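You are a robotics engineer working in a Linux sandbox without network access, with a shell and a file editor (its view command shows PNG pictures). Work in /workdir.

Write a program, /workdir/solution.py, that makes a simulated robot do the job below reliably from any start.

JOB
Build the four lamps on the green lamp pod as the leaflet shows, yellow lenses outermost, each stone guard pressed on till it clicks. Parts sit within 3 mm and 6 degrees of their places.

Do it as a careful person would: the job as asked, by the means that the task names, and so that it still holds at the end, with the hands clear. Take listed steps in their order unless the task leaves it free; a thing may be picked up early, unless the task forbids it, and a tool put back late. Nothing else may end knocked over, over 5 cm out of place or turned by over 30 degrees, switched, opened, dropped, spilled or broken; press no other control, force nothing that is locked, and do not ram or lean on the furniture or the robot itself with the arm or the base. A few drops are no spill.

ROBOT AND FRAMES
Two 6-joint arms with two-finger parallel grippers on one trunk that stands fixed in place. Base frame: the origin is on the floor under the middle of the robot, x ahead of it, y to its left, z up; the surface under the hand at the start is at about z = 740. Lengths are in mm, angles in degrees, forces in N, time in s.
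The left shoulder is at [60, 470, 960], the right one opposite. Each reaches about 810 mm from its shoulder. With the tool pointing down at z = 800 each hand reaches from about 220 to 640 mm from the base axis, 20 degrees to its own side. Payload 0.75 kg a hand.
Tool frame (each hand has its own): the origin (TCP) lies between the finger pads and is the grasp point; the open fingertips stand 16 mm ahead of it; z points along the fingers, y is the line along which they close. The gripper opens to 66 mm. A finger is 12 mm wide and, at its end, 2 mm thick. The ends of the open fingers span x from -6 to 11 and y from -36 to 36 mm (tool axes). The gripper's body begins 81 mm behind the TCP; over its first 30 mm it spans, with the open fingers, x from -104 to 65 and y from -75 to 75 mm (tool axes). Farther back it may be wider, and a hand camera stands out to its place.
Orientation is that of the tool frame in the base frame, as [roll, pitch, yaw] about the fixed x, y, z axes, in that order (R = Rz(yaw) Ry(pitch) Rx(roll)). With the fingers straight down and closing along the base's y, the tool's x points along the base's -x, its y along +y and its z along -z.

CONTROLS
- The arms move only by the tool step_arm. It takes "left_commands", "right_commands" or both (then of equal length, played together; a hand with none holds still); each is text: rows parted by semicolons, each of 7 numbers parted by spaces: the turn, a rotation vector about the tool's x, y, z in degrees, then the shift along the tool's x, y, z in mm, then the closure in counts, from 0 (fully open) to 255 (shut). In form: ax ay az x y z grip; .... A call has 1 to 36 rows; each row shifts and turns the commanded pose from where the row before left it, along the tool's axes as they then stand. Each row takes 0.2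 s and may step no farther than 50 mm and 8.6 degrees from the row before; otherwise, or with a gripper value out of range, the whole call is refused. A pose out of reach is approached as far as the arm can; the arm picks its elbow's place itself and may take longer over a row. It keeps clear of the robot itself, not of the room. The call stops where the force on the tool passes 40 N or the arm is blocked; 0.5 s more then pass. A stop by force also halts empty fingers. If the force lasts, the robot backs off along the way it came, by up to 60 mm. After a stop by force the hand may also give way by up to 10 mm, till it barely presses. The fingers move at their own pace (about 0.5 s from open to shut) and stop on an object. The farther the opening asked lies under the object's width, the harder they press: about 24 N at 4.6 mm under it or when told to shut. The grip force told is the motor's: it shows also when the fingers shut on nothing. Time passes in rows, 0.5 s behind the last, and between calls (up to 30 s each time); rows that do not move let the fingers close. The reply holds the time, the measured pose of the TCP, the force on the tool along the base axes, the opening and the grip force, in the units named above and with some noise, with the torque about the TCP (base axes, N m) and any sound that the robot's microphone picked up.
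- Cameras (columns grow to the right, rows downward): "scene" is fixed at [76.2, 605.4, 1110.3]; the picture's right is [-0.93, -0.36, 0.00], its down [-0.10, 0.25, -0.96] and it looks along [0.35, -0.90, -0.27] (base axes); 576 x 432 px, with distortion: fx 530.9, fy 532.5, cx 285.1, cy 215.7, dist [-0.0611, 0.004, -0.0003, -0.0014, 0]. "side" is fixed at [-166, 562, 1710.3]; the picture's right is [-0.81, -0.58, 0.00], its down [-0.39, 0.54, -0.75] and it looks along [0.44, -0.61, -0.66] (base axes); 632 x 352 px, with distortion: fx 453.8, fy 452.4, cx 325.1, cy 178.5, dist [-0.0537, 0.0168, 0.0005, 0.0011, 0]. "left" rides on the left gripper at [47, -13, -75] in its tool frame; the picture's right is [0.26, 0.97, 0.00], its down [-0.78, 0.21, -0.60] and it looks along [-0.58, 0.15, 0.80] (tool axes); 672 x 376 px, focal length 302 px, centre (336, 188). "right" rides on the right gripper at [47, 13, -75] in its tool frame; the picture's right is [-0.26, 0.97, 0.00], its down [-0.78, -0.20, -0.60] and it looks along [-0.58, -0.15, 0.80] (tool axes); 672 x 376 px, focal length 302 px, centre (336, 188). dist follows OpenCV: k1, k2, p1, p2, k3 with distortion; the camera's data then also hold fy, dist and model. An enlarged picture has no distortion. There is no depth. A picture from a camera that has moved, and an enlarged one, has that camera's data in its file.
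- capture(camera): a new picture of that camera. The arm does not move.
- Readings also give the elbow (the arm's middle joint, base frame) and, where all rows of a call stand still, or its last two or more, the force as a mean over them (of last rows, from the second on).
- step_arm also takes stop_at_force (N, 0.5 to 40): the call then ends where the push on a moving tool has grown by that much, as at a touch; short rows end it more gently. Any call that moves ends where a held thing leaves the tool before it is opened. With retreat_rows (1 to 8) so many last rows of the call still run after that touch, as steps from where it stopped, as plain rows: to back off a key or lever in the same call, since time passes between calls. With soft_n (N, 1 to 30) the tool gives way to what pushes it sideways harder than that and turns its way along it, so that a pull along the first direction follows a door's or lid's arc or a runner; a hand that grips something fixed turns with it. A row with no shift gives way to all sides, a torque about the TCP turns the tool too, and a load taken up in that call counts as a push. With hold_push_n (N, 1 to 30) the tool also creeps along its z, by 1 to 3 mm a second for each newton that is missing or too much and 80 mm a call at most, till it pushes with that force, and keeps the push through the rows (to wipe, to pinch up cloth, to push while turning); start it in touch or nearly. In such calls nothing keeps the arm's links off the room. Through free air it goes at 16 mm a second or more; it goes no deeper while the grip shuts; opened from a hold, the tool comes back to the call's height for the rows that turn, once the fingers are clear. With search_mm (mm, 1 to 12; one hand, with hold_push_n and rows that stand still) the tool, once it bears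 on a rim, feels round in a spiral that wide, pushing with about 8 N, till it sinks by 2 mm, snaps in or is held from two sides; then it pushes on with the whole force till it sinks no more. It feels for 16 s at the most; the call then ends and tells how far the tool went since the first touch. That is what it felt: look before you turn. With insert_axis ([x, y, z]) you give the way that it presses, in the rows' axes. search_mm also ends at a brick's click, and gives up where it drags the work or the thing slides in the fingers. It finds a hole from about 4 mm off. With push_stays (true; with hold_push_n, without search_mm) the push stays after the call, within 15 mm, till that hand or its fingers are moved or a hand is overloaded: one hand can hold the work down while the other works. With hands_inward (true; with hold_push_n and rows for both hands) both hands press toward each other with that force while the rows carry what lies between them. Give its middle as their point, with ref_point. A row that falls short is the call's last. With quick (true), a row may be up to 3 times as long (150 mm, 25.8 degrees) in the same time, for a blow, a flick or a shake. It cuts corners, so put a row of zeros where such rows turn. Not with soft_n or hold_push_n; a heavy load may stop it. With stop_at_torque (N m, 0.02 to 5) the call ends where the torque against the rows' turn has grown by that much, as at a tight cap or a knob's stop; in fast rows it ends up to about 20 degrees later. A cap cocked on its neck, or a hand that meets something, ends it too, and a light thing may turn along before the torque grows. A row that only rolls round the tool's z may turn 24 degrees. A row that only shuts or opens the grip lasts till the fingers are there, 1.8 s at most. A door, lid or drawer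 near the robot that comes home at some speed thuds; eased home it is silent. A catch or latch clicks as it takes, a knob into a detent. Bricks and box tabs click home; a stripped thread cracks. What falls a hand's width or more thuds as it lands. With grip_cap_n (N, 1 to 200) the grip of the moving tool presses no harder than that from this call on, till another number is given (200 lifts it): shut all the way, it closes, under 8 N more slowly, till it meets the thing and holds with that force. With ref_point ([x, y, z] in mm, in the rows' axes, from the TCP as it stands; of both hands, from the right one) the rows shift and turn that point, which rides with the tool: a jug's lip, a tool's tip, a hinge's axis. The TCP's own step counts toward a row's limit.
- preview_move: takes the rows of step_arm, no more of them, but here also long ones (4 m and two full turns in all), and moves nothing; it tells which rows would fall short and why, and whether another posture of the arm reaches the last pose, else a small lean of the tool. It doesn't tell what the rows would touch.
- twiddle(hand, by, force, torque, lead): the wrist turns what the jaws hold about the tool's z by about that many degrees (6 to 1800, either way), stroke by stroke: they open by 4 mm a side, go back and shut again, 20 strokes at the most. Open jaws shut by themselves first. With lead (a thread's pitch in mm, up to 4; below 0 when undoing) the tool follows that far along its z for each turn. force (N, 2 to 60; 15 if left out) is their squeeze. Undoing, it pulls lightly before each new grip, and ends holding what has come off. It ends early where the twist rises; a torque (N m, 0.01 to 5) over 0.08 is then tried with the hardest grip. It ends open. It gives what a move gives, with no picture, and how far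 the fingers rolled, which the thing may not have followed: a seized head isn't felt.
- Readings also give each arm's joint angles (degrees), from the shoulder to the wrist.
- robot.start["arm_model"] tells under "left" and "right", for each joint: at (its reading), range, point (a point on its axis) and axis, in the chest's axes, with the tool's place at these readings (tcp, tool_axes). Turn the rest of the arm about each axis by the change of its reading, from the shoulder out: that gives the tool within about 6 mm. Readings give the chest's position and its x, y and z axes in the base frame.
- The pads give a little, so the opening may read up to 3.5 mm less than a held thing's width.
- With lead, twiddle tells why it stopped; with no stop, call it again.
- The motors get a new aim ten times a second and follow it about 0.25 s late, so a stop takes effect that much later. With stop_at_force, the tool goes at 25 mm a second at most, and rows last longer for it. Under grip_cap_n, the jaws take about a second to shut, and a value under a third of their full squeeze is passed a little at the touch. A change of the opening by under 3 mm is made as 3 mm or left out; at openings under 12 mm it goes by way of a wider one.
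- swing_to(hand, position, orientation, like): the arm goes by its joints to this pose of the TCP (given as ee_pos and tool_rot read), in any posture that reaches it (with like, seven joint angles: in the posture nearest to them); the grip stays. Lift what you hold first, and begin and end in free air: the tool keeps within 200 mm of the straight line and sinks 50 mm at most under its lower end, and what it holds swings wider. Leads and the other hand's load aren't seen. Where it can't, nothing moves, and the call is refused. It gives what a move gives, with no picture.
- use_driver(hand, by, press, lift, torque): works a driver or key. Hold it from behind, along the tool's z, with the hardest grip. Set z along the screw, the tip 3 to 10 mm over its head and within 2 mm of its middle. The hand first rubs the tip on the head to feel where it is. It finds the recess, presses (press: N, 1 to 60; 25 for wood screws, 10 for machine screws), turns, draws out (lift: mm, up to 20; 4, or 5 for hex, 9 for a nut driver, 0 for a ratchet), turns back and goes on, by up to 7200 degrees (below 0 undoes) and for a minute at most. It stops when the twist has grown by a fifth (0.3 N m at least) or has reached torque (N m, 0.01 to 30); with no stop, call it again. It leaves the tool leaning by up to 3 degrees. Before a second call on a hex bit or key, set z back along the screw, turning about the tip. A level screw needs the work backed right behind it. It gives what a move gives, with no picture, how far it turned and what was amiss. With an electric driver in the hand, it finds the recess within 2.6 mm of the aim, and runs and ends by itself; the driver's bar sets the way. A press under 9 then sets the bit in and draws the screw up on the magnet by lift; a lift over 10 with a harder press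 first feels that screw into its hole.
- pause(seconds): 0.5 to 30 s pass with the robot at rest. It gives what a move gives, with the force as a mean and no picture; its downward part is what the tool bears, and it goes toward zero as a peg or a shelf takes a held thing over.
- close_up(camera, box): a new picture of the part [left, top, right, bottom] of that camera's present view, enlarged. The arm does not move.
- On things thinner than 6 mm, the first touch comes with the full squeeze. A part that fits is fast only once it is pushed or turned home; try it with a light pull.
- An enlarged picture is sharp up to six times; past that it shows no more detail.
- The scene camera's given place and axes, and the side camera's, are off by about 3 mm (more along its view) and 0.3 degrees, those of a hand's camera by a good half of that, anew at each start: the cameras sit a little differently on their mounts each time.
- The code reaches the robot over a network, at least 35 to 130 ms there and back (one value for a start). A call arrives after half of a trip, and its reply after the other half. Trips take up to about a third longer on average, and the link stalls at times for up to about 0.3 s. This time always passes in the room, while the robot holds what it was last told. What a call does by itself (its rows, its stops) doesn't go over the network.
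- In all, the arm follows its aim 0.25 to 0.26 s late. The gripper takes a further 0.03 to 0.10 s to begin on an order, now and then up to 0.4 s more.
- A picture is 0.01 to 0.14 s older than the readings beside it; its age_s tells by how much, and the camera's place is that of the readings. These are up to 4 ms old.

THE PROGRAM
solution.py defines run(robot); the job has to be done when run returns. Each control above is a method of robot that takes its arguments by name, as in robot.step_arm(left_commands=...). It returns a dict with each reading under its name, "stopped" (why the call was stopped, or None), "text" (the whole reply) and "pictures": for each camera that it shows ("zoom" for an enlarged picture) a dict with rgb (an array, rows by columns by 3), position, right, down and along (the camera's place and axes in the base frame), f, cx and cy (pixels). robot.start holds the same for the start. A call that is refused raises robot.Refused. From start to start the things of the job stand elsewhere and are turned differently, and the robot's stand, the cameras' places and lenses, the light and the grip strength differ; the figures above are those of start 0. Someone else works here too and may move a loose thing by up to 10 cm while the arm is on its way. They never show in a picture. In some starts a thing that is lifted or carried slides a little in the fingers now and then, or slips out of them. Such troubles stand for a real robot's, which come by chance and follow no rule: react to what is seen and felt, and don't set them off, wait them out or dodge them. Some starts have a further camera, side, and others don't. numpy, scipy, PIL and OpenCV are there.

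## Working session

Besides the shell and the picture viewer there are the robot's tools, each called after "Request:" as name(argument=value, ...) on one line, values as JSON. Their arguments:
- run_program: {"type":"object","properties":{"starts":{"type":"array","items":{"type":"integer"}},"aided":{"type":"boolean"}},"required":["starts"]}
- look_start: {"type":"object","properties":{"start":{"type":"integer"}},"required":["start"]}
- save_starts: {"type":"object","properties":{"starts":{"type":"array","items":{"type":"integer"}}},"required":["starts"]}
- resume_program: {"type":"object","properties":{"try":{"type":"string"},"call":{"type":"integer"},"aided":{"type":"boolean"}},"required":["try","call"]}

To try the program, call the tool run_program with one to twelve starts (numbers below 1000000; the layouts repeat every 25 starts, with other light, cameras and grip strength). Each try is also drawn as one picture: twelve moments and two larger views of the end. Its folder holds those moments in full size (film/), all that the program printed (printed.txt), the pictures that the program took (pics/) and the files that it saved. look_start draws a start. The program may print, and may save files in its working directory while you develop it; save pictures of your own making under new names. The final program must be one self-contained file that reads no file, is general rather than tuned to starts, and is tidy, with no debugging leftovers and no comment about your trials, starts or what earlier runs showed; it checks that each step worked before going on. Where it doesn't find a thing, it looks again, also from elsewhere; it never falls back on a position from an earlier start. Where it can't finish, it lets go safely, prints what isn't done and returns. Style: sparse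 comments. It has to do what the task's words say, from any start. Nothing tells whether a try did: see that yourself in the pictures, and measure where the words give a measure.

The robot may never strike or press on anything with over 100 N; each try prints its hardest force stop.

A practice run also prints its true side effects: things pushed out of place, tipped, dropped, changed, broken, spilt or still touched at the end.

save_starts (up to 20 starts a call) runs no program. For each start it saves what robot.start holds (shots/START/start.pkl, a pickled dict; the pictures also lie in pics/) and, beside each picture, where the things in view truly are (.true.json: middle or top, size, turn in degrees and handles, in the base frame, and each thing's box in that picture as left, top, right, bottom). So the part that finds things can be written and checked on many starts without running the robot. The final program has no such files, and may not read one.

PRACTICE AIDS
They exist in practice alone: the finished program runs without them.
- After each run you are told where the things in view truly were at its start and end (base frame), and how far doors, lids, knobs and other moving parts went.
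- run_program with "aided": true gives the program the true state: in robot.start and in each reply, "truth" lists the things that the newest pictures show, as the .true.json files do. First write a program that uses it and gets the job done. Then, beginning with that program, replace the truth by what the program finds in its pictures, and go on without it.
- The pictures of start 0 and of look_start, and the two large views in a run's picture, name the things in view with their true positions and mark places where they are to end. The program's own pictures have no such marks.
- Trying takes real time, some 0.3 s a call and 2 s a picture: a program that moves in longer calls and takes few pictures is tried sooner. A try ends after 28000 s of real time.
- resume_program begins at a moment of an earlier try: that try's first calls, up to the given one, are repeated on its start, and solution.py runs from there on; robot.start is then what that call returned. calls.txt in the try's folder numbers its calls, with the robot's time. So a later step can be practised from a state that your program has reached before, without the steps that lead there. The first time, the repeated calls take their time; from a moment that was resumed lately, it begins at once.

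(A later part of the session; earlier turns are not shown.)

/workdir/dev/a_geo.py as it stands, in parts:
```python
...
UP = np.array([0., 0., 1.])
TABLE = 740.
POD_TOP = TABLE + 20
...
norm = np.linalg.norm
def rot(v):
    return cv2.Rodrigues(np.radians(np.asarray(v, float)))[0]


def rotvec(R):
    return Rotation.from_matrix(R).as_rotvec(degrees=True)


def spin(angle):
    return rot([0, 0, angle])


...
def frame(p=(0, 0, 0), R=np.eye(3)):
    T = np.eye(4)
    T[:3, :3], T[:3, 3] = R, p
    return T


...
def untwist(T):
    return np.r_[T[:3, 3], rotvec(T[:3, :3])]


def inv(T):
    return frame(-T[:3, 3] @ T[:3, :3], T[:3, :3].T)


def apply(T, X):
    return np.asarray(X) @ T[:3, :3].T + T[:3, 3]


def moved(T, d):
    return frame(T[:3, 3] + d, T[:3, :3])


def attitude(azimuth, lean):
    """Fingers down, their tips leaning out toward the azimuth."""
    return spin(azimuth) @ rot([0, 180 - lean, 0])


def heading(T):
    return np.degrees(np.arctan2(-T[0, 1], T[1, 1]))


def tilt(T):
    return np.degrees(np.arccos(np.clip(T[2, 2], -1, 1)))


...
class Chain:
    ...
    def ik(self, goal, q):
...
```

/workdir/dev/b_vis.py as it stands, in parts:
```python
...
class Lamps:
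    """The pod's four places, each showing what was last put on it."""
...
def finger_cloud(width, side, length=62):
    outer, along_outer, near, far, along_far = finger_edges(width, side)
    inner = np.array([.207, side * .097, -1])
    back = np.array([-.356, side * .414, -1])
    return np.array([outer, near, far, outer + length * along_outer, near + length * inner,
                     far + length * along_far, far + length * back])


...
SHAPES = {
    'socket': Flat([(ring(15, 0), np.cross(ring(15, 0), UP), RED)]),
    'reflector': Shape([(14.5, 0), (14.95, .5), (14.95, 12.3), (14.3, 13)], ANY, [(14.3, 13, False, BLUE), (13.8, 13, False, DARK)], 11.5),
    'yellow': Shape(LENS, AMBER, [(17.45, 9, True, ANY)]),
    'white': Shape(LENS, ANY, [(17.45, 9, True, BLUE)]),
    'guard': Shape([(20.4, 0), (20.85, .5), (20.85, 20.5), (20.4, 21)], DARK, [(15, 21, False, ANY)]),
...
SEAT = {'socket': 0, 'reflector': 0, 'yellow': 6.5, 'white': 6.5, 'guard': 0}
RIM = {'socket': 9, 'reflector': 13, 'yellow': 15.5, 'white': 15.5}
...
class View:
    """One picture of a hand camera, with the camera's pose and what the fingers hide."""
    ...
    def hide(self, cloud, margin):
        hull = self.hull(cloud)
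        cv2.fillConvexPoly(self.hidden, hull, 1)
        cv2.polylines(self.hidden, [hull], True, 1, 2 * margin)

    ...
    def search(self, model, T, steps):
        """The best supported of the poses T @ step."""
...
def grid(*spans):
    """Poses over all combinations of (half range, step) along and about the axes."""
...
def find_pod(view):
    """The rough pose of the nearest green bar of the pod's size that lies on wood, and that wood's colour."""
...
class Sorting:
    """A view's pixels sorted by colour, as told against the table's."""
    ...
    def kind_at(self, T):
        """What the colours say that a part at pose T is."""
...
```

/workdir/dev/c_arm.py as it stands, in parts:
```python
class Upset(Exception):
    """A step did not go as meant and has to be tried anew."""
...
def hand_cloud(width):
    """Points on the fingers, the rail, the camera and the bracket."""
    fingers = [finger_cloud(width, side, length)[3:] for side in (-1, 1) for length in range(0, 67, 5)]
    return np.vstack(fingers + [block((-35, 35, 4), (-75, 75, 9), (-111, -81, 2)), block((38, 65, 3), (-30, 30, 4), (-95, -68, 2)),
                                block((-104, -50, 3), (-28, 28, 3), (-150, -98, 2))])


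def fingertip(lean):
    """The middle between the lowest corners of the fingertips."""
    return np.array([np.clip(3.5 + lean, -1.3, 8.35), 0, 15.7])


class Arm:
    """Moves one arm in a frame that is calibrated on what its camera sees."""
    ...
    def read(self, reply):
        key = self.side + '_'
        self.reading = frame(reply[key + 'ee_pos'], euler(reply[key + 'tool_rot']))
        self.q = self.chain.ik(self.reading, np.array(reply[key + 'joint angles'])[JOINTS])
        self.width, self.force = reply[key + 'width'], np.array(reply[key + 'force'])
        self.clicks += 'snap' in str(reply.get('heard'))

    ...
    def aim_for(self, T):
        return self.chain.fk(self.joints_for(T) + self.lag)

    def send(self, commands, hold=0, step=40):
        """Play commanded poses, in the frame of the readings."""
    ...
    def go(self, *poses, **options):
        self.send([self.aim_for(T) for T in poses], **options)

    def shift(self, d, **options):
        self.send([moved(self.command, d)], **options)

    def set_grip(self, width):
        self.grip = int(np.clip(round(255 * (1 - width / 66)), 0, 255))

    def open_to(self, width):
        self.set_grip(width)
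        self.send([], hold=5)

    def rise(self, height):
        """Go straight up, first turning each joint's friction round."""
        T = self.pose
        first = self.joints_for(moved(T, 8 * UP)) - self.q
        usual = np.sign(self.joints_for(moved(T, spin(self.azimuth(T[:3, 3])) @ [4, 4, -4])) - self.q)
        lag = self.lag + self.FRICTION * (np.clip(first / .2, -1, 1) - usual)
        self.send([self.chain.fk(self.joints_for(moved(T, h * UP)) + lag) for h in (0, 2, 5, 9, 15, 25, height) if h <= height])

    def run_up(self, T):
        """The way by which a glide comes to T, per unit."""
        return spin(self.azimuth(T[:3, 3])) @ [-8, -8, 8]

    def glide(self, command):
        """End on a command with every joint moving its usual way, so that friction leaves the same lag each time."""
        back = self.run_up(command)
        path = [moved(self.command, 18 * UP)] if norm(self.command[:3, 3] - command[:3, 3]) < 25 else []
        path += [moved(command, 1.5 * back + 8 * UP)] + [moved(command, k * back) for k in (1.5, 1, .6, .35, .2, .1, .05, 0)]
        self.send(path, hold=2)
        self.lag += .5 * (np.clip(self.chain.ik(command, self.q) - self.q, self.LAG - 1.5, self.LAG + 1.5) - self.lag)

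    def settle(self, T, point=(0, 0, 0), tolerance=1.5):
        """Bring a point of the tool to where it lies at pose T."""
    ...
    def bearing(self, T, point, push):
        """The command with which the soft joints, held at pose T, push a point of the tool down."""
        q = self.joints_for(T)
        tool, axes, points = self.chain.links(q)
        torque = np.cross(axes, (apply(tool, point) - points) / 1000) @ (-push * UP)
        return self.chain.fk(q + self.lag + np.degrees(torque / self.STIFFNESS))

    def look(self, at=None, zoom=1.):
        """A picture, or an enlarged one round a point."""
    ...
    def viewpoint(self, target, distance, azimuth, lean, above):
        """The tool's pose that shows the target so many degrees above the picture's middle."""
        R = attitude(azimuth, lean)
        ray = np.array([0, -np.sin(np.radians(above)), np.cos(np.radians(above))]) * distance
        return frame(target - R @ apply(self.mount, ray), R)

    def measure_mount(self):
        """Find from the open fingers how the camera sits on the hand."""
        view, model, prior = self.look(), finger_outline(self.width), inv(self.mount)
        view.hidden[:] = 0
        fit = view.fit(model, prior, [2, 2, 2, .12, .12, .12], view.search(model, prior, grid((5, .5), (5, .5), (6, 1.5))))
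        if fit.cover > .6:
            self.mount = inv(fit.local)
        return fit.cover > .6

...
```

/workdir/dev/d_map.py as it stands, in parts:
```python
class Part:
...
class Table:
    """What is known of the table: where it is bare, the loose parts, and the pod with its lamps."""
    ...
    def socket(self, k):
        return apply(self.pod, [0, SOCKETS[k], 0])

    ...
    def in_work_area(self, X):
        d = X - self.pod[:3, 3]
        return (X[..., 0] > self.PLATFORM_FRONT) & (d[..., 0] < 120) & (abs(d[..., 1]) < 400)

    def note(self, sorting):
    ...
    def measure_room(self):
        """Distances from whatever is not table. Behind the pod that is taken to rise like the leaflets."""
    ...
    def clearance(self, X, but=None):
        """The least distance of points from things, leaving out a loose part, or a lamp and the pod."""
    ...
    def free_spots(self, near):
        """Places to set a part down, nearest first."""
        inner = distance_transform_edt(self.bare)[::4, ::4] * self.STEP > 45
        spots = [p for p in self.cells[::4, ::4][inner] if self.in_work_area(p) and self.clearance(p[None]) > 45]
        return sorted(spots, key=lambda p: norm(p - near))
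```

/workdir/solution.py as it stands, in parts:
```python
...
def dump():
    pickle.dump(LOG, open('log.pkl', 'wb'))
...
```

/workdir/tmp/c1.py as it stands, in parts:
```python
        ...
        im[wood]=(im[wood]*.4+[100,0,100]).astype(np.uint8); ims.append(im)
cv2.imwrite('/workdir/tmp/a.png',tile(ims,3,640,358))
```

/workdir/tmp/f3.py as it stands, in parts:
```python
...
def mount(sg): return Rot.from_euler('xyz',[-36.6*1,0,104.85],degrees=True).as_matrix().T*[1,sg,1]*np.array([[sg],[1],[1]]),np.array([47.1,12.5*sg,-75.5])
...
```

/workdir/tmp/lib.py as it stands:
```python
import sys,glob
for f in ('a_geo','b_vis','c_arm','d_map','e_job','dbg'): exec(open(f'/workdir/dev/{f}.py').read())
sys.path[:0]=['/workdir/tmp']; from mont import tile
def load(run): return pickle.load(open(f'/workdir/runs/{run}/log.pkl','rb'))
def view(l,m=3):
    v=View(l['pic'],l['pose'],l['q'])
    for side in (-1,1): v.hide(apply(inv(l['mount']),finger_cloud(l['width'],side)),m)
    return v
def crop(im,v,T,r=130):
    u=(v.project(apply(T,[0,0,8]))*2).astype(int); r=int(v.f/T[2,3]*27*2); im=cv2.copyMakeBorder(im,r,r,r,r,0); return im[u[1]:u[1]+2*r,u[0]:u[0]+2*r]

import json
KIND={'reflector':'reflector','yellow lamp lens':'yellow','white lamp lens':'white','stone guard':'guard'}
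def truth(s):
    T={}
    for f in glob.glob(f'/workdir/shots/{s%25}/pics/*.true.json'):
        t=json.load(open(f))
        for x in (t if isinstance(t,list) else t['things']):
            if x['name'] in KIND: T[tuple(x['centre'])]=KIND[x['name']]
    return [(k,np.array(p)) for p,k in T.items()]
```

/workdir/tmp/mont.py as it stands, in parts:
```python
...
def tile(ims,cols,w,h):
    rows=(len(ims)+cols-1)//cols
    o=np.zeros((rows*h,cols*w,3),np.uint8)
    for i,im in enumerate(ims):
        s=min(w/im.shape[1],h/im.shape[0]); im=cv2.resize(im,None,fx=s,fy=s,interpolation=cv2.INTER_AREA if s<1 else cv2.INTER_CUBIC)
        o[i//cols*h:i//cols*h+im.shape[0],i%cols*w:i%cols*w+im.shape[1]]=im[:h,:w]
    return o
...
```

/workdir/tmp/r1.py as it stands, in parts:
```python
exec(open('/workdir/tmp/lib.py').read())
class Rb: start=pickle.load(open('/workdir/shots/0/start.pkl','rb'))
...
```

```bash
cd /workdir && cat > dev/e_job.py <<'E'


STEPS = [['reflector'] * 4, ['yellow', 'white', 'white', 'yellow'], ['guard'] * 4]
NAMES = {'reflector': 'reflector', 'yellow': 'yellow lens', 'white': 'white lens', 'guard': 'stone guard'}
# How far the fingertips stay over a part's base.
GRIP_HEIGHT = {'reflector': 2, 'yellow': 1.5, 'white': 1.5, 'guard': 8}
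# A cap comes in slanted, so that its low inner edge hooks on the rim below: the edge's radius and the slant.
HOOK = {'reflector': (0, 0), 'yellow': (15.5, 12), 'white': (15.5, 12), 'guard': (18, 7)}
SLANTED_WAY = np.array([[-11, -3, 10], [-7, -1, 4], [-3.5, 0, -.5], [.3, 0, -4.3]])
LEVEL_WAY = np.array([[-7, -3, 12], [-3.5, -1, 7], [-1.8, 0, 4], [-.7, 0, 1.5], [0, 0, -2]])
LEANS = sorted(range(-28, 45, 4), key=lambda lean: abs(lean - 6))
TURNS = (0, 15, -15, 30, -30, 45, -45, 60, -60)
WORST = 12.


def grasp_pose(kind, p, azimuth, lean, slant=0):
    R = attitude(0, lean)
    tip = fingertip(lean)
    grasp = frame([0, 0, GRIP_HEIGHT[kind] + (R @ ([3.5, 0, 15.7] - tip))[2]] - R @ [3.5, 0, 15.7] + [1.5 * np.sin(np.radians(lean)), 0, 0], R)
    return frame(p, spin(azimuth) @ rot([0, -slant, 0])) @ grasp


def drawn_back(T):
    return T @ frame([0, 0, -55])


def diameter(kind):
    return 2 * SHAPES[kind].radius


class Job:
    def __init__(self, robot):
        self.right, self.left = Arm(robot, 'right'), Arm(robot, 'left')
        self.arm, self.table, self.stations = self.left, None, None
        self.clicked = [False] * 4

    # Moving about

    def use(self, arm):
        if arm is not self.arm:
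            self.travel(self.arm.home)
            self.arm = arm
        if not arm.sights:
            self.calibrate()

    def travel(self, goal):
        """Go to a pose, no higher on the way than the things on the table ask."""
        arm = self.arm
        start, cloud = arm.pose, hand_cloud(max(arm.width, 66 * (1 - arm.grip / 255)))
        if arm.kind:
            cloud = np.vstack([cloud, apply(arm.held, SHAPES[arm.kind].cloud[::4])])
        d, turn = goal[:3, 3] - start[:3, 3], rotvec(goal[:3, :3] @ start[:3, :3].T)
        shares = np.linspace(0, 1, 2 + int(max(norm(d) / 25, norm(turn) / 6)))
        way = [frame(start[:3, 3] + s * d, rot(s * turn) @ start[:3, :3]) for s in shares]
        if self.table:
            def room(T):
                X = apply(T, cloud)
                return min(self.table.clearance(X), X[:, 2].min() - TABLE)

            need = min(16, room(goal) - 2)
            for level in np.arange(min(start[2, 3], goal[2, 3]), 1100, 10):
                lifted = [moved(T, max(0, level - T[2, 3]) * UP) for T in way]
                if all(room(T) > min(need, room(start) - 2 + 30 * s * len(way)) for s, T in zip(shares, lifted)):
                    way = lifted + [goal]
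                    break
            else:
                raise Upset('no free way for the hand')
        way = [T for T, before in zip(way, [start] + way) if norm(untwist(inv(before) @ T)) > .1]
        arm.go(*way, hold=3)

    def vantage(self, target, distance, turn, lean):
        """A pose within reach that shows the target about as asked."""
        arm = self.arm
        for k in range(11):
            T = arm.viewpoint(target, distance + 25 * k, arm.azimuth(target) + arm.sign * turn * (1 - k / 10), lean + 2 * k, 21)
            if arm.margin(T) > 4 and self.table.clearance(apply(T, hand_cloud(66))) > 20:
                return T

    # Finding the pod and the parts

    def spot_pod(self):
        """Look down from several places till the pod shows. Returns its pose and the fit."""
        arm = self.arm
        arm.set_grip(66)
        for x, y, azimuth, lean in ((300, -200, 15, -8), (380, -200, 15, 0), (300, -300, 15, -8), (330, -100, 0, 0), (400, -280, 40, 10), (280, -380, 50, 0)):
            if arm is self.left:
                y, azimuth, lean = y + 330, azimuth - 55, lean + 15
            T = frame([x, y, 1050], attitude(azimuth, lean))
            if arm.margin(T) < 3:
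                continue
            self.travel(T)
            if not arm.sights and not arm.measure_mount():
                continue
            guess, wood = find_pod(arm.look())
            if guess is not None:
                view, fit = self.see_pod(guess, 18, 4)
                if fit.cover > .5:
                    arm.wood = wood
                    return view, fit
        raise Upset('the lamp pod was not found')

    def see_pod(self, guess, reach, turn):
        arm, model = self.arm, Lamps(self.table.tops if self.table else ['socket'] * 4)
        view = arm.look(guess[:3, 3], norm(apply(arm.pose, arm.mount[:3, 3]) - guess[:3, 3]) / 170)
        start = view.search(model, inv(view.pose) @ guess, grid((reach, 1.2), (reach, 1.2), (0, 1), (0, 1), (0, 1), (turn, 1.5)))
        return view, view.fit(model, start, [10, 10, 10, 3, 3, 3])

    def calibrate(self):
        """Learn the arm's errors from views of the pod. The first arm also sets where the pod is."""
        arm, first = self.arm, self.table is None
        view, fit = self.spot_pod()
        pod = frame([*fit.p[:2], POD_TOP], spin(heading(fit.world))) if first else self.table.pod
        pod = arm.calibrate(view, fit, pod, first)
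        if first:
            self.table = Table(pod)
        for distance, turn, lean in ((260, -45, 15), (230, -10, 10), (240, 20, 20), (170, 5, 32), (170, -25, 20), (300, -5, -5)):
            T = self.vantage(pod[:3, 3], distance, turn, lean)
            if T is not None:
                self.travel(T)
                view, fit = self.see_pod(pod, 18, 0)
                if fit.cover > .5 and fit.seen > .6:
                    pod = self.table.pod = arm.calibrate(view, fit, pod, first)
        if len(arm.sights) < 4:
            arm.sights = []
            raise Upset('the pod did not show from enough sides')
        if first:
            self.table = Table(pod)

    def locate_pod(self):
        self.use(self.right)
        self.right.set_grip(66)
        self.travel(self.vantage(self.table.pod[:3, 3], 230, -10, 10))
        fit = self.see_pod(self.table.pod, 14, 6)[1]
        if fit.cover < .45:
            fit = self.spot_pod()[1]
        self.table.pod = frame([*fit.p[:2], POD_TOP], spin(heading(fit.world)))

    def survey(self, near=None):
        """Look over the work area, or round a point, from places that were used least."""
        arm, table = self.right, self.table
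        self.use(arm)
        arm.set_grip(66)
        cells = table.cells[::4, ::4][table.in_work_area(table.cells[::4, ::4])]
        if self.stations is None:
            poses = [frame([x, table.pod[1, 3] + y, z], attitude(azimuth, lean)) for x in (250, 340, 430) for y in range(-300, 181, 120)
                     for z in (980, 1060) for azimuth in (-15, 15, 50) for lean in (-15, -3, 9)]
            self.stations = [[T, 1.] for T in poses if arm.margin(T) > 4]
        shown = np.array([arm.shows(T, cells) for T, _ in self.stations])
        wanted = np.ones(len(cells)) if near is None else 1. * (norm((cells - near)[:, :2], axis=1) < 130)
        for _ in range(9):
            gains = shown @ wanted
            best = (gains * [weight for _, weight in self.stations]).argmax()
            if gains[best] < 6:
                break
            self.travel(self.stations[best][0])
            table.note(Sorting(arm.look(), arm.wood))
            self.stations[best][1] *= .5
            wanted[shown[best]] = 0
        table.measure_room()

    # Choosing how to grip

    def best_turn(self, arm, kind, p, lean, but, bound=WORST):
        """The cost and azimuth of the best way to have the part at p in the hand with this lean."""
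        placing, best = but in range(4), (np.inf, None)
        cloud = hand_cloud(diameter(kind) + (8 if placing else 14))
        for turn in TURNS:
            cost, azimuth = abs(turn) / (10 if placing else 20), arm.azimuth(p) + turn
            if cost >= min(bound, best[0]):
                break
            T = grasp_pose(kind, p, azimuth, lean, HOOK[kind][1] * placing)
            above = moved(T, 1.5 * arm.run_up(T) + 25 * UP)
            poses = [T, above] if placing else [T, above, drawn_back(T)]
            room = self.table.clearance(np.vstack([apply(pose, cloud) for pose in poses]), but)
            cost += (max(0, 6 - room) / 4 if placing else max(0, 10 - room) / 3) ** 2
            if cost < min(bound, best[0]):
                margin = min(arm.margin(pose) for pose in poses)
                cost += max(0, 10 - margin) / 3 if margin > 0 else np.inf
                if cost < min(bound, best[0]):
                    best = cost, azimuth
        return best

    def best_grip(self, arm, kind, p, but, leans, bound=WORST):
        """The cost, azimuth and lean of the best grip, given what each lean costs."""
        best = np.inf, None, None
        for lean, cost in leans.items():
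            if cost < bound:
                more, azimuth = self.best_turn(arm, kind, p, lean, but, bound - cost)
                if azimuth is not None:
                    best = cost + more, azimuth, lean
                    bound = best[0]
        return best

    def plan_relay(self, parts, leans, bound):
        """The best way to set one of the parts where the right hand can grip it with one of the leans."""
        best = None
        for part in parts:
            spots = self.table.free_spots(part.p)
            for arm in (self.right, self.left):
                for lean in LEANS:
                    cost = 3 + abs(lean - 6) / 12 + (arm is self.left)
                    more, azimuth = self.best_turn(arm, part.kind, part.p, lean, part, bound - cost)
                    for spot in spots[::3] if azimuth is not None else ():
                        total = cost + more + norm(spot - part.p) / 200
                        if total + min(leans.values()) >= bound:
                            break
                        if arm.margin(grasp_pose(part.kind, spot, arm.azimuth(spot), lean)) > 4:
                            put, heading_there = self.best_turn(arm, part.kind, spot, lean, part, min(bound - total, 2))
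                            total += put + self.best_grip(self.right, part.kind, spot, part, leans, bound - total - put)[0]
                            if total < bound:
                                bound, best = total, (arm, part, azimuth, lean, spot, heading_there)
        return best

    def fetch(self, kind, k):
        """Take a part so that it can go on lamp k. Returns the hand's azimuth there."""
        table, arm = self.table, self.right
        ways = {lean: self.best_turn(arm, kind, table.socket(k) + SEAT[kind] * UP, lean, k) for lean in LEANS}
        leans = {lean: way[0] + abs(lean - 6) / 12 for lean, way in ways.items() if way[1] is not None}
        if not leans:
            raise Upset('the lamp is out of reach')
        leans = {lean: cost - min(leans.values()) for lean, cost in sorted(leans.items(), key=lambda item: item[1])}
        for _ in range(4):
            parts = [part for part in table.parts if part.kind == kind]
            if not parts:
                self.survey()
                continue
            grips = [self.best_grip(arm, kind, part.p, part, leans) for part in parts]
            (cost, azimuth, lean), part = min(zip(grips, parts), key=lambda pair: pair[0][0] + 2 * pair[1].misses)
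            relay = self.plan_relay(parts, leans, min(cost, 2 * WORST)) if cost > 3.5 else None
            if relay:
                helper, part, azimuth, lean, spot, azimuth_there = relay
                self.use(helper)
                self.pick(part, azimuth, lean)
                self.set_down(spot, azimuth_there)
            elif azimuth is not None:
                self.use(arm)
                self.pick(part, azimuth, lean)
                return ways[lean][1]
            else:
                break
        raise Upset('no %s was found within reach' % NAMES[kind])

    # Handling parts

    def pick(self, part, azimuth, lean):
        arm, kind, shape = self.arm, part.kind, SHAPES[part.kind]
        self.last_seen = part.p
        arm.set_grip(diameter(kind) + 14)
        self.travel(drawn_back(grasp_pose(kind, part.p, azimuth, lean)))
        view = arm.look(part.p + 6 * UP, 1.8)
        start = view.search(shape, inv(view.pose) @ frame(part.p), grid((18, 1), (18, 1), (6, 3)))
        fit = view.fit(shape, start, [10, 10, 5, 1, 1, .01])
        part.misses += 1
        if fit.cover < .45 or Sorting(view, arm.wood).kind_at(fit.world) != kind:
            self.table.parts.remove(part)
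            raise Upset('the %s is not where it was' % NAMES[kind])
        self.grasp(kind, fit.p, azimuth, lean)
        self.table.parts.remove(part)
        arm.rise(30)

    def grasp(self, kind, p, azimuth, lean):
        arm, goal = self.arm, grasp_pose(kind, p, azimuth, lean)
        hover = (SHAPES[kind].height + 6 - GRIP_HEIGHT[kind]) * UP
        arm.settle(moved(goal, hover))
        arm.shift(goal[:3, 3] + .5 * hover - arm.pose[:3, 3], step=6, hold=1)
        arm.shift(goal[:3, 3] - arm.pose[:3, 3], step=5, hold=1)
        arm.open_to(0)
        if not -4 < arm.width - diameter(kind) < 2:
            raise Upset('the grip on the %s missed' % NAMES[kind])
        arm.kind, arm.held = kind, inv(arm.pose) @ frame(p, spin(azimuth))
        arm.held[1, 3] = 0

    def release(self, wider):
        arm = self.arm
        arm.open_to(diameter(arm.kind) + wider)
        arm.kind = arm.held = None
        arm.rise(45)

    def set_down(self, spot, azimuth):
        arm, kind = self.arm, self.arm.kind
        self.travel(frame(spot + 25 * UP, spin(azimuth)) @ inv(arm.held))
        self.see_held()
        arm.settle(frame(spot + 10 * UP, spin(azimuth)) @ inv(arm.held), arm.held[:3, 3], 3)
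        arm.shift((TABLE - 1.5 - (arm.pose @ arm.held)[2, 3]) * UP, step=4, hold=2)
        self.table.parts.append(Part(kind, np.r_[(arm.pose @ arm.held)[:2, 3], TABLE]))
        self.release(14)

    def see_held(self):
        """Measure anew how the part sits in the fingers. Returns the view with the part blanked out."""
        arm, shape = self.arm, SHAPES[self.arm.kind]
        if arm.width < diameter(arm.kind) - 5:
            raise Upset('the %s has slipped out' % NAMES[arm.kind])
        view = arm.look(apply(arm.pose @ arm.held, [0, 0, -8]), 2)
        steps = frame([0, 0, 6]) @ grid((4.8, .6), (0, 1), (4.8, .6), (0, 1), (25, 2.5)) @ frame([0, 0, -6])
        fit = view.fit(shape, view.search(shape, inv(arm.mount) @ arm.held, steps), [3, .7, 3, .7, 5, .01])
        if fit.cover < .4:
            raise Upset('the %s does not sit right in the fingers' % NAMES[arm.kind])
        arm.held = arm.mount @ fit.local
        view.hide(apply(fit.local, shape.cloud), 3)
        return view

    def aim_at(self, view, k):
        """The middle of lamp k on the pod's top, as this view shows it."""
        table, below = self.table, self.table.tops[k]
        prior = inv(view.pose) @ frame(table.socket(k) + SEAT[below] * UP)
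        fit = view.fit(SHAPES[below], view.search(SHAPES[below], prior, grid((12, .5), (12, .5))), [3, 3, .7, .5, .5, .01])
        if fit.cover < .45 or fit.seen < .35:
            raise Upset('lamp %d is not where it was' % (k + 1))
        table.pod[:2, 3] += (fit.p - table.socket(k))[:2]
        return fit.p - SEAT[below] * UP

    def place(self, k, azimuth):
        arm, table, kind = self.arm, self.table, self.arm.kind
        radius, slant = HOOK[kind]
        Z, edge, way = spin(azimuth), np.array([-radius, 0, 0]), SLANTED_WAY if slant else LEVEL_WAY
        R, rim = Z @ rot([0, -slant, 0]), Z @ [.5 - radius, 0, RIM[table.tops[k]]]

        def pose(centre, step):
            return frame(centre + rim + Z @ step - R @ edge, R) @ inv(arm.held)

        self.last_seen = table.socket(k)
        self.travel(pose(table.socket(k), [-4, 0, 24]))
        centre = self.aim_at(self.see_held(), k)
        if arm.margin(pose(centre, way[-1])) < -2:
            raise Upset('the %s has turned in the fingers' % NAMES[kind])
        arm.glide(arm.aim_for(pose(centre, way[0])))
        for step in way[1:]:
            d = centre + rim + Z @ step - apply(arm.pose @ arm.held, edge)
            arm.shift(np.maximum(d, [-6, -6, -6]), step=3, hold=1)
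        self.seat(centre + SEAT[kind] * UP, 4 if slant else 1.5)
        self.release(8)
        return centre

    def seat(self, goal, push):
        """Lower the held part, leaning on it lightly over the last stretch."""
        arm = self.arm
        point = apply(arm.held, [0, 0, 5])
        lag = arm.lag
        arm.lag = np.clip(arm.chain.ik(arm.command, arm.q) - arm.q, lag - arm.FRICTION, lag + arm.FRICTION)
        before = np.inf
        for _ in range(6):
            d = goal + 5 * UP - apply(arm.pose, point)
            near = d[2] > -4.5
            if d[2] > -.3 or near and before + d[2] < .4:
                break
            before = -d[2] if near else np.inf
            d = np.r_[.5 * np.clip(d[:2], -1, 1), max(d[2], -4)]
            arm.send([arm.bearing(moved(arm.pose, d), point, push * near)], step=3, hold=1)
        arm.lag = lag

    def inspect(self, kind, centre, azimuth):
        """Look at a part just put on. Returns its fit, and whether it is seated."""
        shape, seat = SHAPES[kind], centre + SEAT[kind] * UP
        view = self.arm.look(seat + 6 * UP, 2)
        start = view.search(shape, inv(view.pose) @ frame(seat + 3 * UP, spin(azimuth)), grid((9, 1), (6, 1), (6, 1.5), (0, 1), (20, 5)))
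        fit = view.fit(shape, start, [3, 3, 3, 6, 6, .01])
        return fit, fit.cover > .45 and fit.p[2] < seat[2] + 2.5 and tilt(fit.world) < 6

    def press(self, k, top, width, pushes):
        """Push down on a point with the fingertips, harder each time, till there is a click."""
        arm, clicks = self.arm, self.arm.clicks
        azimuth = arm.azimuth(top)

        def pose(lean):
            return frame(top - attitude(azimuth, lean) @ fingertip(lean), attitude(azimuth, lean))

        lean = max(range(4, 49, 2), key=lambda lean: min(arm.margin(pose(lean)), 12) - lean / 20)
        T, tip = pose(lean), fingertip(lean)
        arm.set_grip(width)
        arm.settle(moved(T, 6 * UP), tip, 1)
        lag = arm.lag
        arm.lag = np.clip(arm.chain.ik(arm.command, arm.q) - arm.q, lag - arm.FRICTION, lag + arm.FRICTION)
        for push in pushes:
            arm.send([arm.bearing(T, tip, push)], step=5, hold=2)
            if arm.clicks > clicks:
                break
        arm.send([arm.bearing(arm.pose, tip, 0)], step=12, hold=1)
        arm.lag = lag
        arm.rise(45)

    def put_on(self, kind, k):
        table, arm = self.table, self.right
        azimuth = self.fetch(kind, k)
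        clicks = arm.clicks
        centre = self.place(k, azimuth)
        fit, seated = self.inspect(kind, centre, azimuth)
        if not seated and fit.cover > .45:
            self.press(k, fit.p + SHAPES[kind].height * UP, 33 * (kind == 'guard'), (3, 6))
            arm.open_to(diameter(kind) + 8)
            fit, seated = self.inspect(kind, centre, azimuth)
        if not seated:
            raise Upset('the %s did not seat' % NAMES[kind])
        table.tops[k] = kind
        table.pod[:2, 3] += (fit.p - table.socket(k))[:2]
        if kind == 'guard':
            if arm.clicks == clicks:
                self.press(k, fit.p + SHAPES[kind].height * UP, 33, (4, 10, 15, 20, 25, 30, 35))
            self.clicked[k] = arm.clicks > clicks

    def recover(self):
        arm = self.arm
        if arm.kind and arm.width > diameter(arm.kind) - 5:
            arm.rise(30)
            spot = self.table.free_spots(arm.pose[:3, 3])[0]
            self.set_down(spot, arm.azimuth(spot))
        else:
            arm.kind = arm.held = None
            arm.open_to(max(arm.width + 6, 45))
            arm.rise(45)
        self.locate_pod()
        self.survey(self.last_seen)

    def build(self):
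        self.use(self.right)
        self.survey()
        for step, kinds in enumerate(STEPS):
            if step:
                self.locate_pod()
            for k in (3, 2, 1, 0):
                for attempt in range(3):
                    try:
                        self.put_on(kinds[k], k)
                        break
                    except Upset as trouble:
                        print('Trying again:', trouble)
                        self.recover()
                else:
                    return
        self.travel(self.arm.home)


def run(robot):
    Job(robot).build()
E
python - <<'E'
s=open('/workdir/dev/c_arm.py').read()
s=s.replace('''    def measure_mount(self):''','''    def shows(self, T, X):
        """Which points of the table the camera has well in view at this pose, with the fingers open."""
        cam = apply(inv(T @ self.mount), X)
        u, v = (cam[:, :2] / np.maximum(cam[:, 2:], 1) * 302 + [336, 188]).T
        free = (u > 20) & (u < 652) & (v > 20) & (v < 356)
        for side in (-1, 1):
            finger = apply(inv(self.mount), finger_cloud(66, side))
            hull = cv2.convexHull((finger[:, :2] / np.maximum(finger[:, 2:], 1) * 302 + [336, 188]).astype(np.float32))
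            free[free] = [cv2.pointPolygonTest(hull, point, True) < -20 for point in zip(u[free], v[free])]
        height = apply(T, self.mount[:3, 3])[2] - TABLE
        return free & (norm(cam, axis=1) < min(1.55 * height, 600))

    def measure_mount(self):''')
open('/workdir/dev/c_arm.py','w').write(s)
E
cat > dev/dbg.py <<'E'


import pickle, time, traceback
np.set_printoptions(precision=1, suppress=True, linewidth=220)
LOG = []; TXT = []; N = [0]; CUR = {}
def say(*a):
    TXT.append(' '.join(('%.2f' % x if isinstance(x, float) else str(x)) for x in a))
def draw(view, *fits, s=2):
    im = cv2.resize(view.raw[:, :, ::-1], None, fx=s, fy=s, interpolation=cv2.INTER_CUBIC)
    cs, _ = cv2.findContours(cv2.resize(view.hidden, None, fx=s, fy=s), cv2.RETR_LIST, cv2.CHAIN_APPROX_NONE); cv2.drawContours(im, cs, -1, (255, 120, 0), 1)
    for f in fits:
        if f is None: continue
        for p in f.edges[0]: cv2.circle(im, (int(p[0] * s + 1), int(p[1] * s + 1)), 2, (0, 0, 255), -1)
        for p in f.edges[1]: cv2.circle(im, (int(p[0] * s + 1), int(p[1] * s + 1)), 2, (0, 255, 0), -1)
    return im
def callers():
    return [f.name for f in traceback.extract_stack() if f.name in Job.__dict__]
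def wrap(cls, name, before=None, after=None):
    if name not in cls.__dict__: return
    f = cls.__dict__[name]
    def g(self, *a, **k):
        if before: before(self, *a, **k)
        r = f(self, *a, **k)
        if after: after(r, self, *a, **k)
        return r
    setattr(cls, name, g)
def on_look(v, A, *a, **k):
    tag = callers()[-1]; v.n = len(LOG)
    LOG.append(dict(tag=tag, pic=dict(rgb=cv2.imencode('.png', v.raw)[1], f=v.f, cx=v.centre[0] + .5, cy=v.centre[1] + .5), pose=v.pose, mount=A.mount, width=A.width, q=v.q, wood=A.wood, kind=A.kind, held=A.held, side=A.side, fits=[], call=N[0]))
def on_fit(f, v, model, *a, **k):
    c = callers()
    if not hasattr(v, 'n') or not c: return
    name = [k for k, s in SHAPES.items() if s is model]
    LOG[v.n]['fits'].append(dict(edges=f.edges, world=f.world, cover=f.cover, seen=f.seen, name=name, by=c[-1]))
    if c[-1] != 'survey': say('   #%d' % v.n, c[-1], *name, f.p, 'tilt %.1f' % tilt(f.world), 'cov', float(f.cover), float(f.seen))
def on_send(r, A, *a, **k):
    c = callers(); J = CUR.get('job')
    if c and c[-1] in ('place', 'seat', 'press') and 'centre' in CUR:
        Z = spin(A.azimuth(CUR['centre']))
        p = apply(A.pose, A.held[:3, 3] if A.kind else fingertip(10))
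        say('      ', c[-1], (p - CUR['centre']) @ Z, A.force @ Z, A.width, A.clicks)
def on_aim(r, J, *a): CUR['centre'] = r
class Spy:
    def __init__(self, robot): self.robot, self.start, self.Refused = robot, robot.start, robot.Refused
    def __getattr__(self, name):
        def call(**k):
            N[0] += 1; r = getattr(self.robot, name)(**k)
            x = {k: v for k, v in r.items() if not (k.startswith(('left_', 'right_', 'chest', 'right joints', 'left joints')) or k in ('text', 'truth', 'pictures', 'time', 'stops so far')) and v is not None}
            if x: say('   !! call', N[0], callers()[-1:], str(x)[:400])
            return r
        return call
def trace():
    wrap(Arm, 'look', after=on_look); wrap(View, 'fit', after=on_fit); wrap(Arm, 'send', after=on_send); wrap(Job, 'aim_at', after=on_aim)
    wrap(Job, 'put_on', lambda J, kind, k: (CUR.pop('centre', 0), say('PUT', kind, k, 'call', N[0], 'pod', untwist(J.table.pod)[[0, 1, 5]], 't %.0f' % (time.time() - CUR['t0']))))
    wrap(Job, 'pick', lambda J, part, az, lean: say('  pick', J.arm.side, part.kind, part.p, 'turn %.0f' % (az - J.arm.azimuth(part.p)), 'lean', lean))
    wrap(Job, 'grasp', after=lambda r, J, kind, p, az, lean: say('   grasped', J.arm.width, untwist(grasp_pose(kind, np.zeros(3), 0, lean) @ J.arm.held), 'lag', J.arm.lag))
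    wrap(Job, 'see_held', lambda J: CUR.update(h=J.arm.held), lambda r, J: say('   held moved', untwist(inv(CUR['h']) @ J.arm.held)))
    wrap(Job, 'set_down', lambda J, spot, az: say('  set_down', spot, 'turn %.0f' % (az - J.arm.azimuth(spot))))
    wrap(Job, 'place', lambda J, k, az: say('  place turn %.0f' % (az - J.arm.azimuth(J.table.socket(k))), J.table.socket(k)))
    wrap(Job, 'survey', after=lambda r, J, *a: (say(' survey', *['%s(%d,%d)' % (p.kind[0], *p.p[:2]) for p in J.table.parts]), CUR.update(table=dict(J.table.__dict__, room=None, parts=[(p.kind, p.p) for p in J.table.parts]))))
    wrap(Job, 'calibrate', after=lambda r, J: say(' calibrated', J.arm.side, J.arm.model[:6], len(J.arm.sights), untwist(J.table.pod)))
    wrap(Upset, '__init__'); Upset.__init__ = lambda e, text: (Exception.__init__(e, text), say('UPSET', text, 'call', N[0]))[0]
plain_run = run
def run(robot):
    trace(); CUR['t0'] = time.time()
    try: plain_run(Spy(robot))
    finally:
        say('END call', N[0], 't %.0f' % (time.time() - CUR['t0']))
        open('log.txt', 'w').write('\n'.join(TXT) + '\n'); pickle.dump(LOG + [dict(tag='table', table=CUR.get('table'))], open('log.pkl', 'wb'))
E
cat > build.sh <<'E'
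#!/bin/sh
cd /workdir
cat dev/a_geo.py dev/b_vis.py dev/c_arm.py dev/d_map.py dev/e_job.py > solution.py
[ "$1" = final ] || cat dev/dbg.py $2 >> solution.py
python -c "import ast;ast.parse(open('/workdir/solution.py').read())" && wc -l solution.py
E
chmod +x build.sh; ./build.sh
python - <<'E'
s=open('/workdir/tmp/lib.py').read()
s=s.replace("    v=View(l['pic'],l['pose'],l['q'])","    pic=dict(l['pic']); pic['rgb']=pic['rgb'] if pic['rgb'].ndim==3 else cv2.imdecode(pic['rgb'],1)\n    v=View(pic,l['pose'],l['q'])")
open('/workdir/tmp/lib.py','w').write(s)
E
cat > tmp/s5.py <<'E'
# python tmp/s5.py RUN sel... ; sel = index or tag
exec(open('/workdir/tmp/lib.py').read())
import types
ims=[]
for a in sys.argv[1:]:
    if 'start' in a: L=load(a); run_=a; continue
    for n,l in enumerate(L):
        if 'pic' in l and (a==str(n) or a==l['tag'] or ('-' in a and int(a.split('-')[0])<=n<=int(a.split('-')[1]))):
            v=view(l); im=draw(v,*[types.SimpleNamespace(**f) for f in l['fits']]); cv2.putText(im,'%s #%d %s'%(run_[9:],n,l['tag']),(10,50),0,1.6,(255,255,255),3); ims.append(im)
n=len(ims); cols=1 if n==1 else 2 if n<=6 else 3 if n<=12 else 4; w=[0,1100,700,560,450][cols]
cv2.imwrite('/workdir/tmp/a.png',tile(ims,cols,w,int(w*.56)))
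E
```

```text
1203 solution.py
```

```bash
cd /workdir && python - <<'E'
s=open('dev/e_job.py').read()
a=s.index("    R = attitude(0, lean)\n    tip"); b=s.index("    return frame(p, spin(azimuth) @ rot([0, -slant")
s=s[:a]+"""    R, pad = attitude(0, lean), np.array([3, 0, 11.5])
    grasp = frame((GRIP_HEIGHT[kind] - (R @ (fingertip(lean) - pad))[2]) * UP - R @ pad, R)
"""+s[b:]
open('dev/e_job.py','w').write(s)
E
./build.sh
```

```text
1202 solution.py
```

Request:
run_program(starts=[4])

```text
start 4: the program ran to its end; ended at 602 s after 355 calls; force stops 0; side effects: none; picture: runs/021_start4/film.png
truly, at the start (base frame, mm): reflector middle [382.0, 39.0, 746.0], turned 91.0 degrees; yellow lamp lens middle [503.0, -363.0, 746.0], turned 85.0 degrees; reflector middle [336.0, -185.0, 746.0], turned 91.0 degrees; white lamp lens middle [254.0, -165.0, 746.0], turned -104.0 degrees; reflector middle [313.0, 82.0, 746.0], turned -53.0 degrees; white lamp lens middle [351.0, -41.0, 746.0], turned -151.0 degrees; reflector middle [357.0, -390.0, 746.0], turned -179.0 degrees; yellow lamp lens middle [436.0, -6.0, 746.0], turned 171.0 degrees; stone guard middle [406.0, -134.0, 750.0], turned -66.0 degrees; stone guard middle [374.0, -303.0, 750.0], turned -12.0 degrees; stone guard middle [436.0, -224.0, 750.0], turned 84.0 degrees; stone guard middle [300.0, -413.0, 750.0], turned -94.0 degrees; red terminal middle [417.0, 145.0, 767.0], turned -90.0 degrees; black terminal middle [463.0, 145.0, 767.0], turned -90.0 degrees; lamp pod middle [515.0, -160.0, 755.0], turned -90.0 degrees; terminal board middle [462.0, 145.0, 746.0], turned -90.0 degrees
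truly, at the end (base frame, mm): reflector middle [522.0, -173.0, 766.0], turned 69.0 degrees; yellow lamp lens middle [516.0, -65.0, 772.0], turned 112.0 degrees; reflector middle [516.0, -65.0, 766.0], turned 89.0 degrees; white lamp lens middle [522.0, -173.0, 772.0], turned -121.0 degrees; reflector middle [525.0, -227.0, 766.0], turned -89.0 degrees; white lamp lens middle [519.0, -119.0, 772.0], turned -169.0 degrees; reflector middle [519.0, -119.0, 766.0], turned -152.0 degrees; yellow lamp lens middle [525.0, -227.0, 772.0], turned 150.0 degrees; stone guard middle [519.0, -119.0, 771.0], turned -66.0 degrees; stone guard middle [522.0, -173.0, 771.0], turned -9.0 degrees; stone guard middle [516.0, -65.0, 771.0], turned 88.0 degrees; stone guard middle [525.0, -227.0, 771.0], turned -76.0 degrees; green cell middle [405.0, 453.0, 759.0], turned -90.0 degrees; green cell middle [405.0, 407.0, 759.0], turned -90.0 degrees; cell strap middle [325.0, 340.0, 749.0], turned -90.0 degrees; cell link middle [407.0, 535.0, 766.0], turned -90.0 degrees
Trying again: lamp 3 is not where it was
Trying again: lamp 2 is not where it was
```

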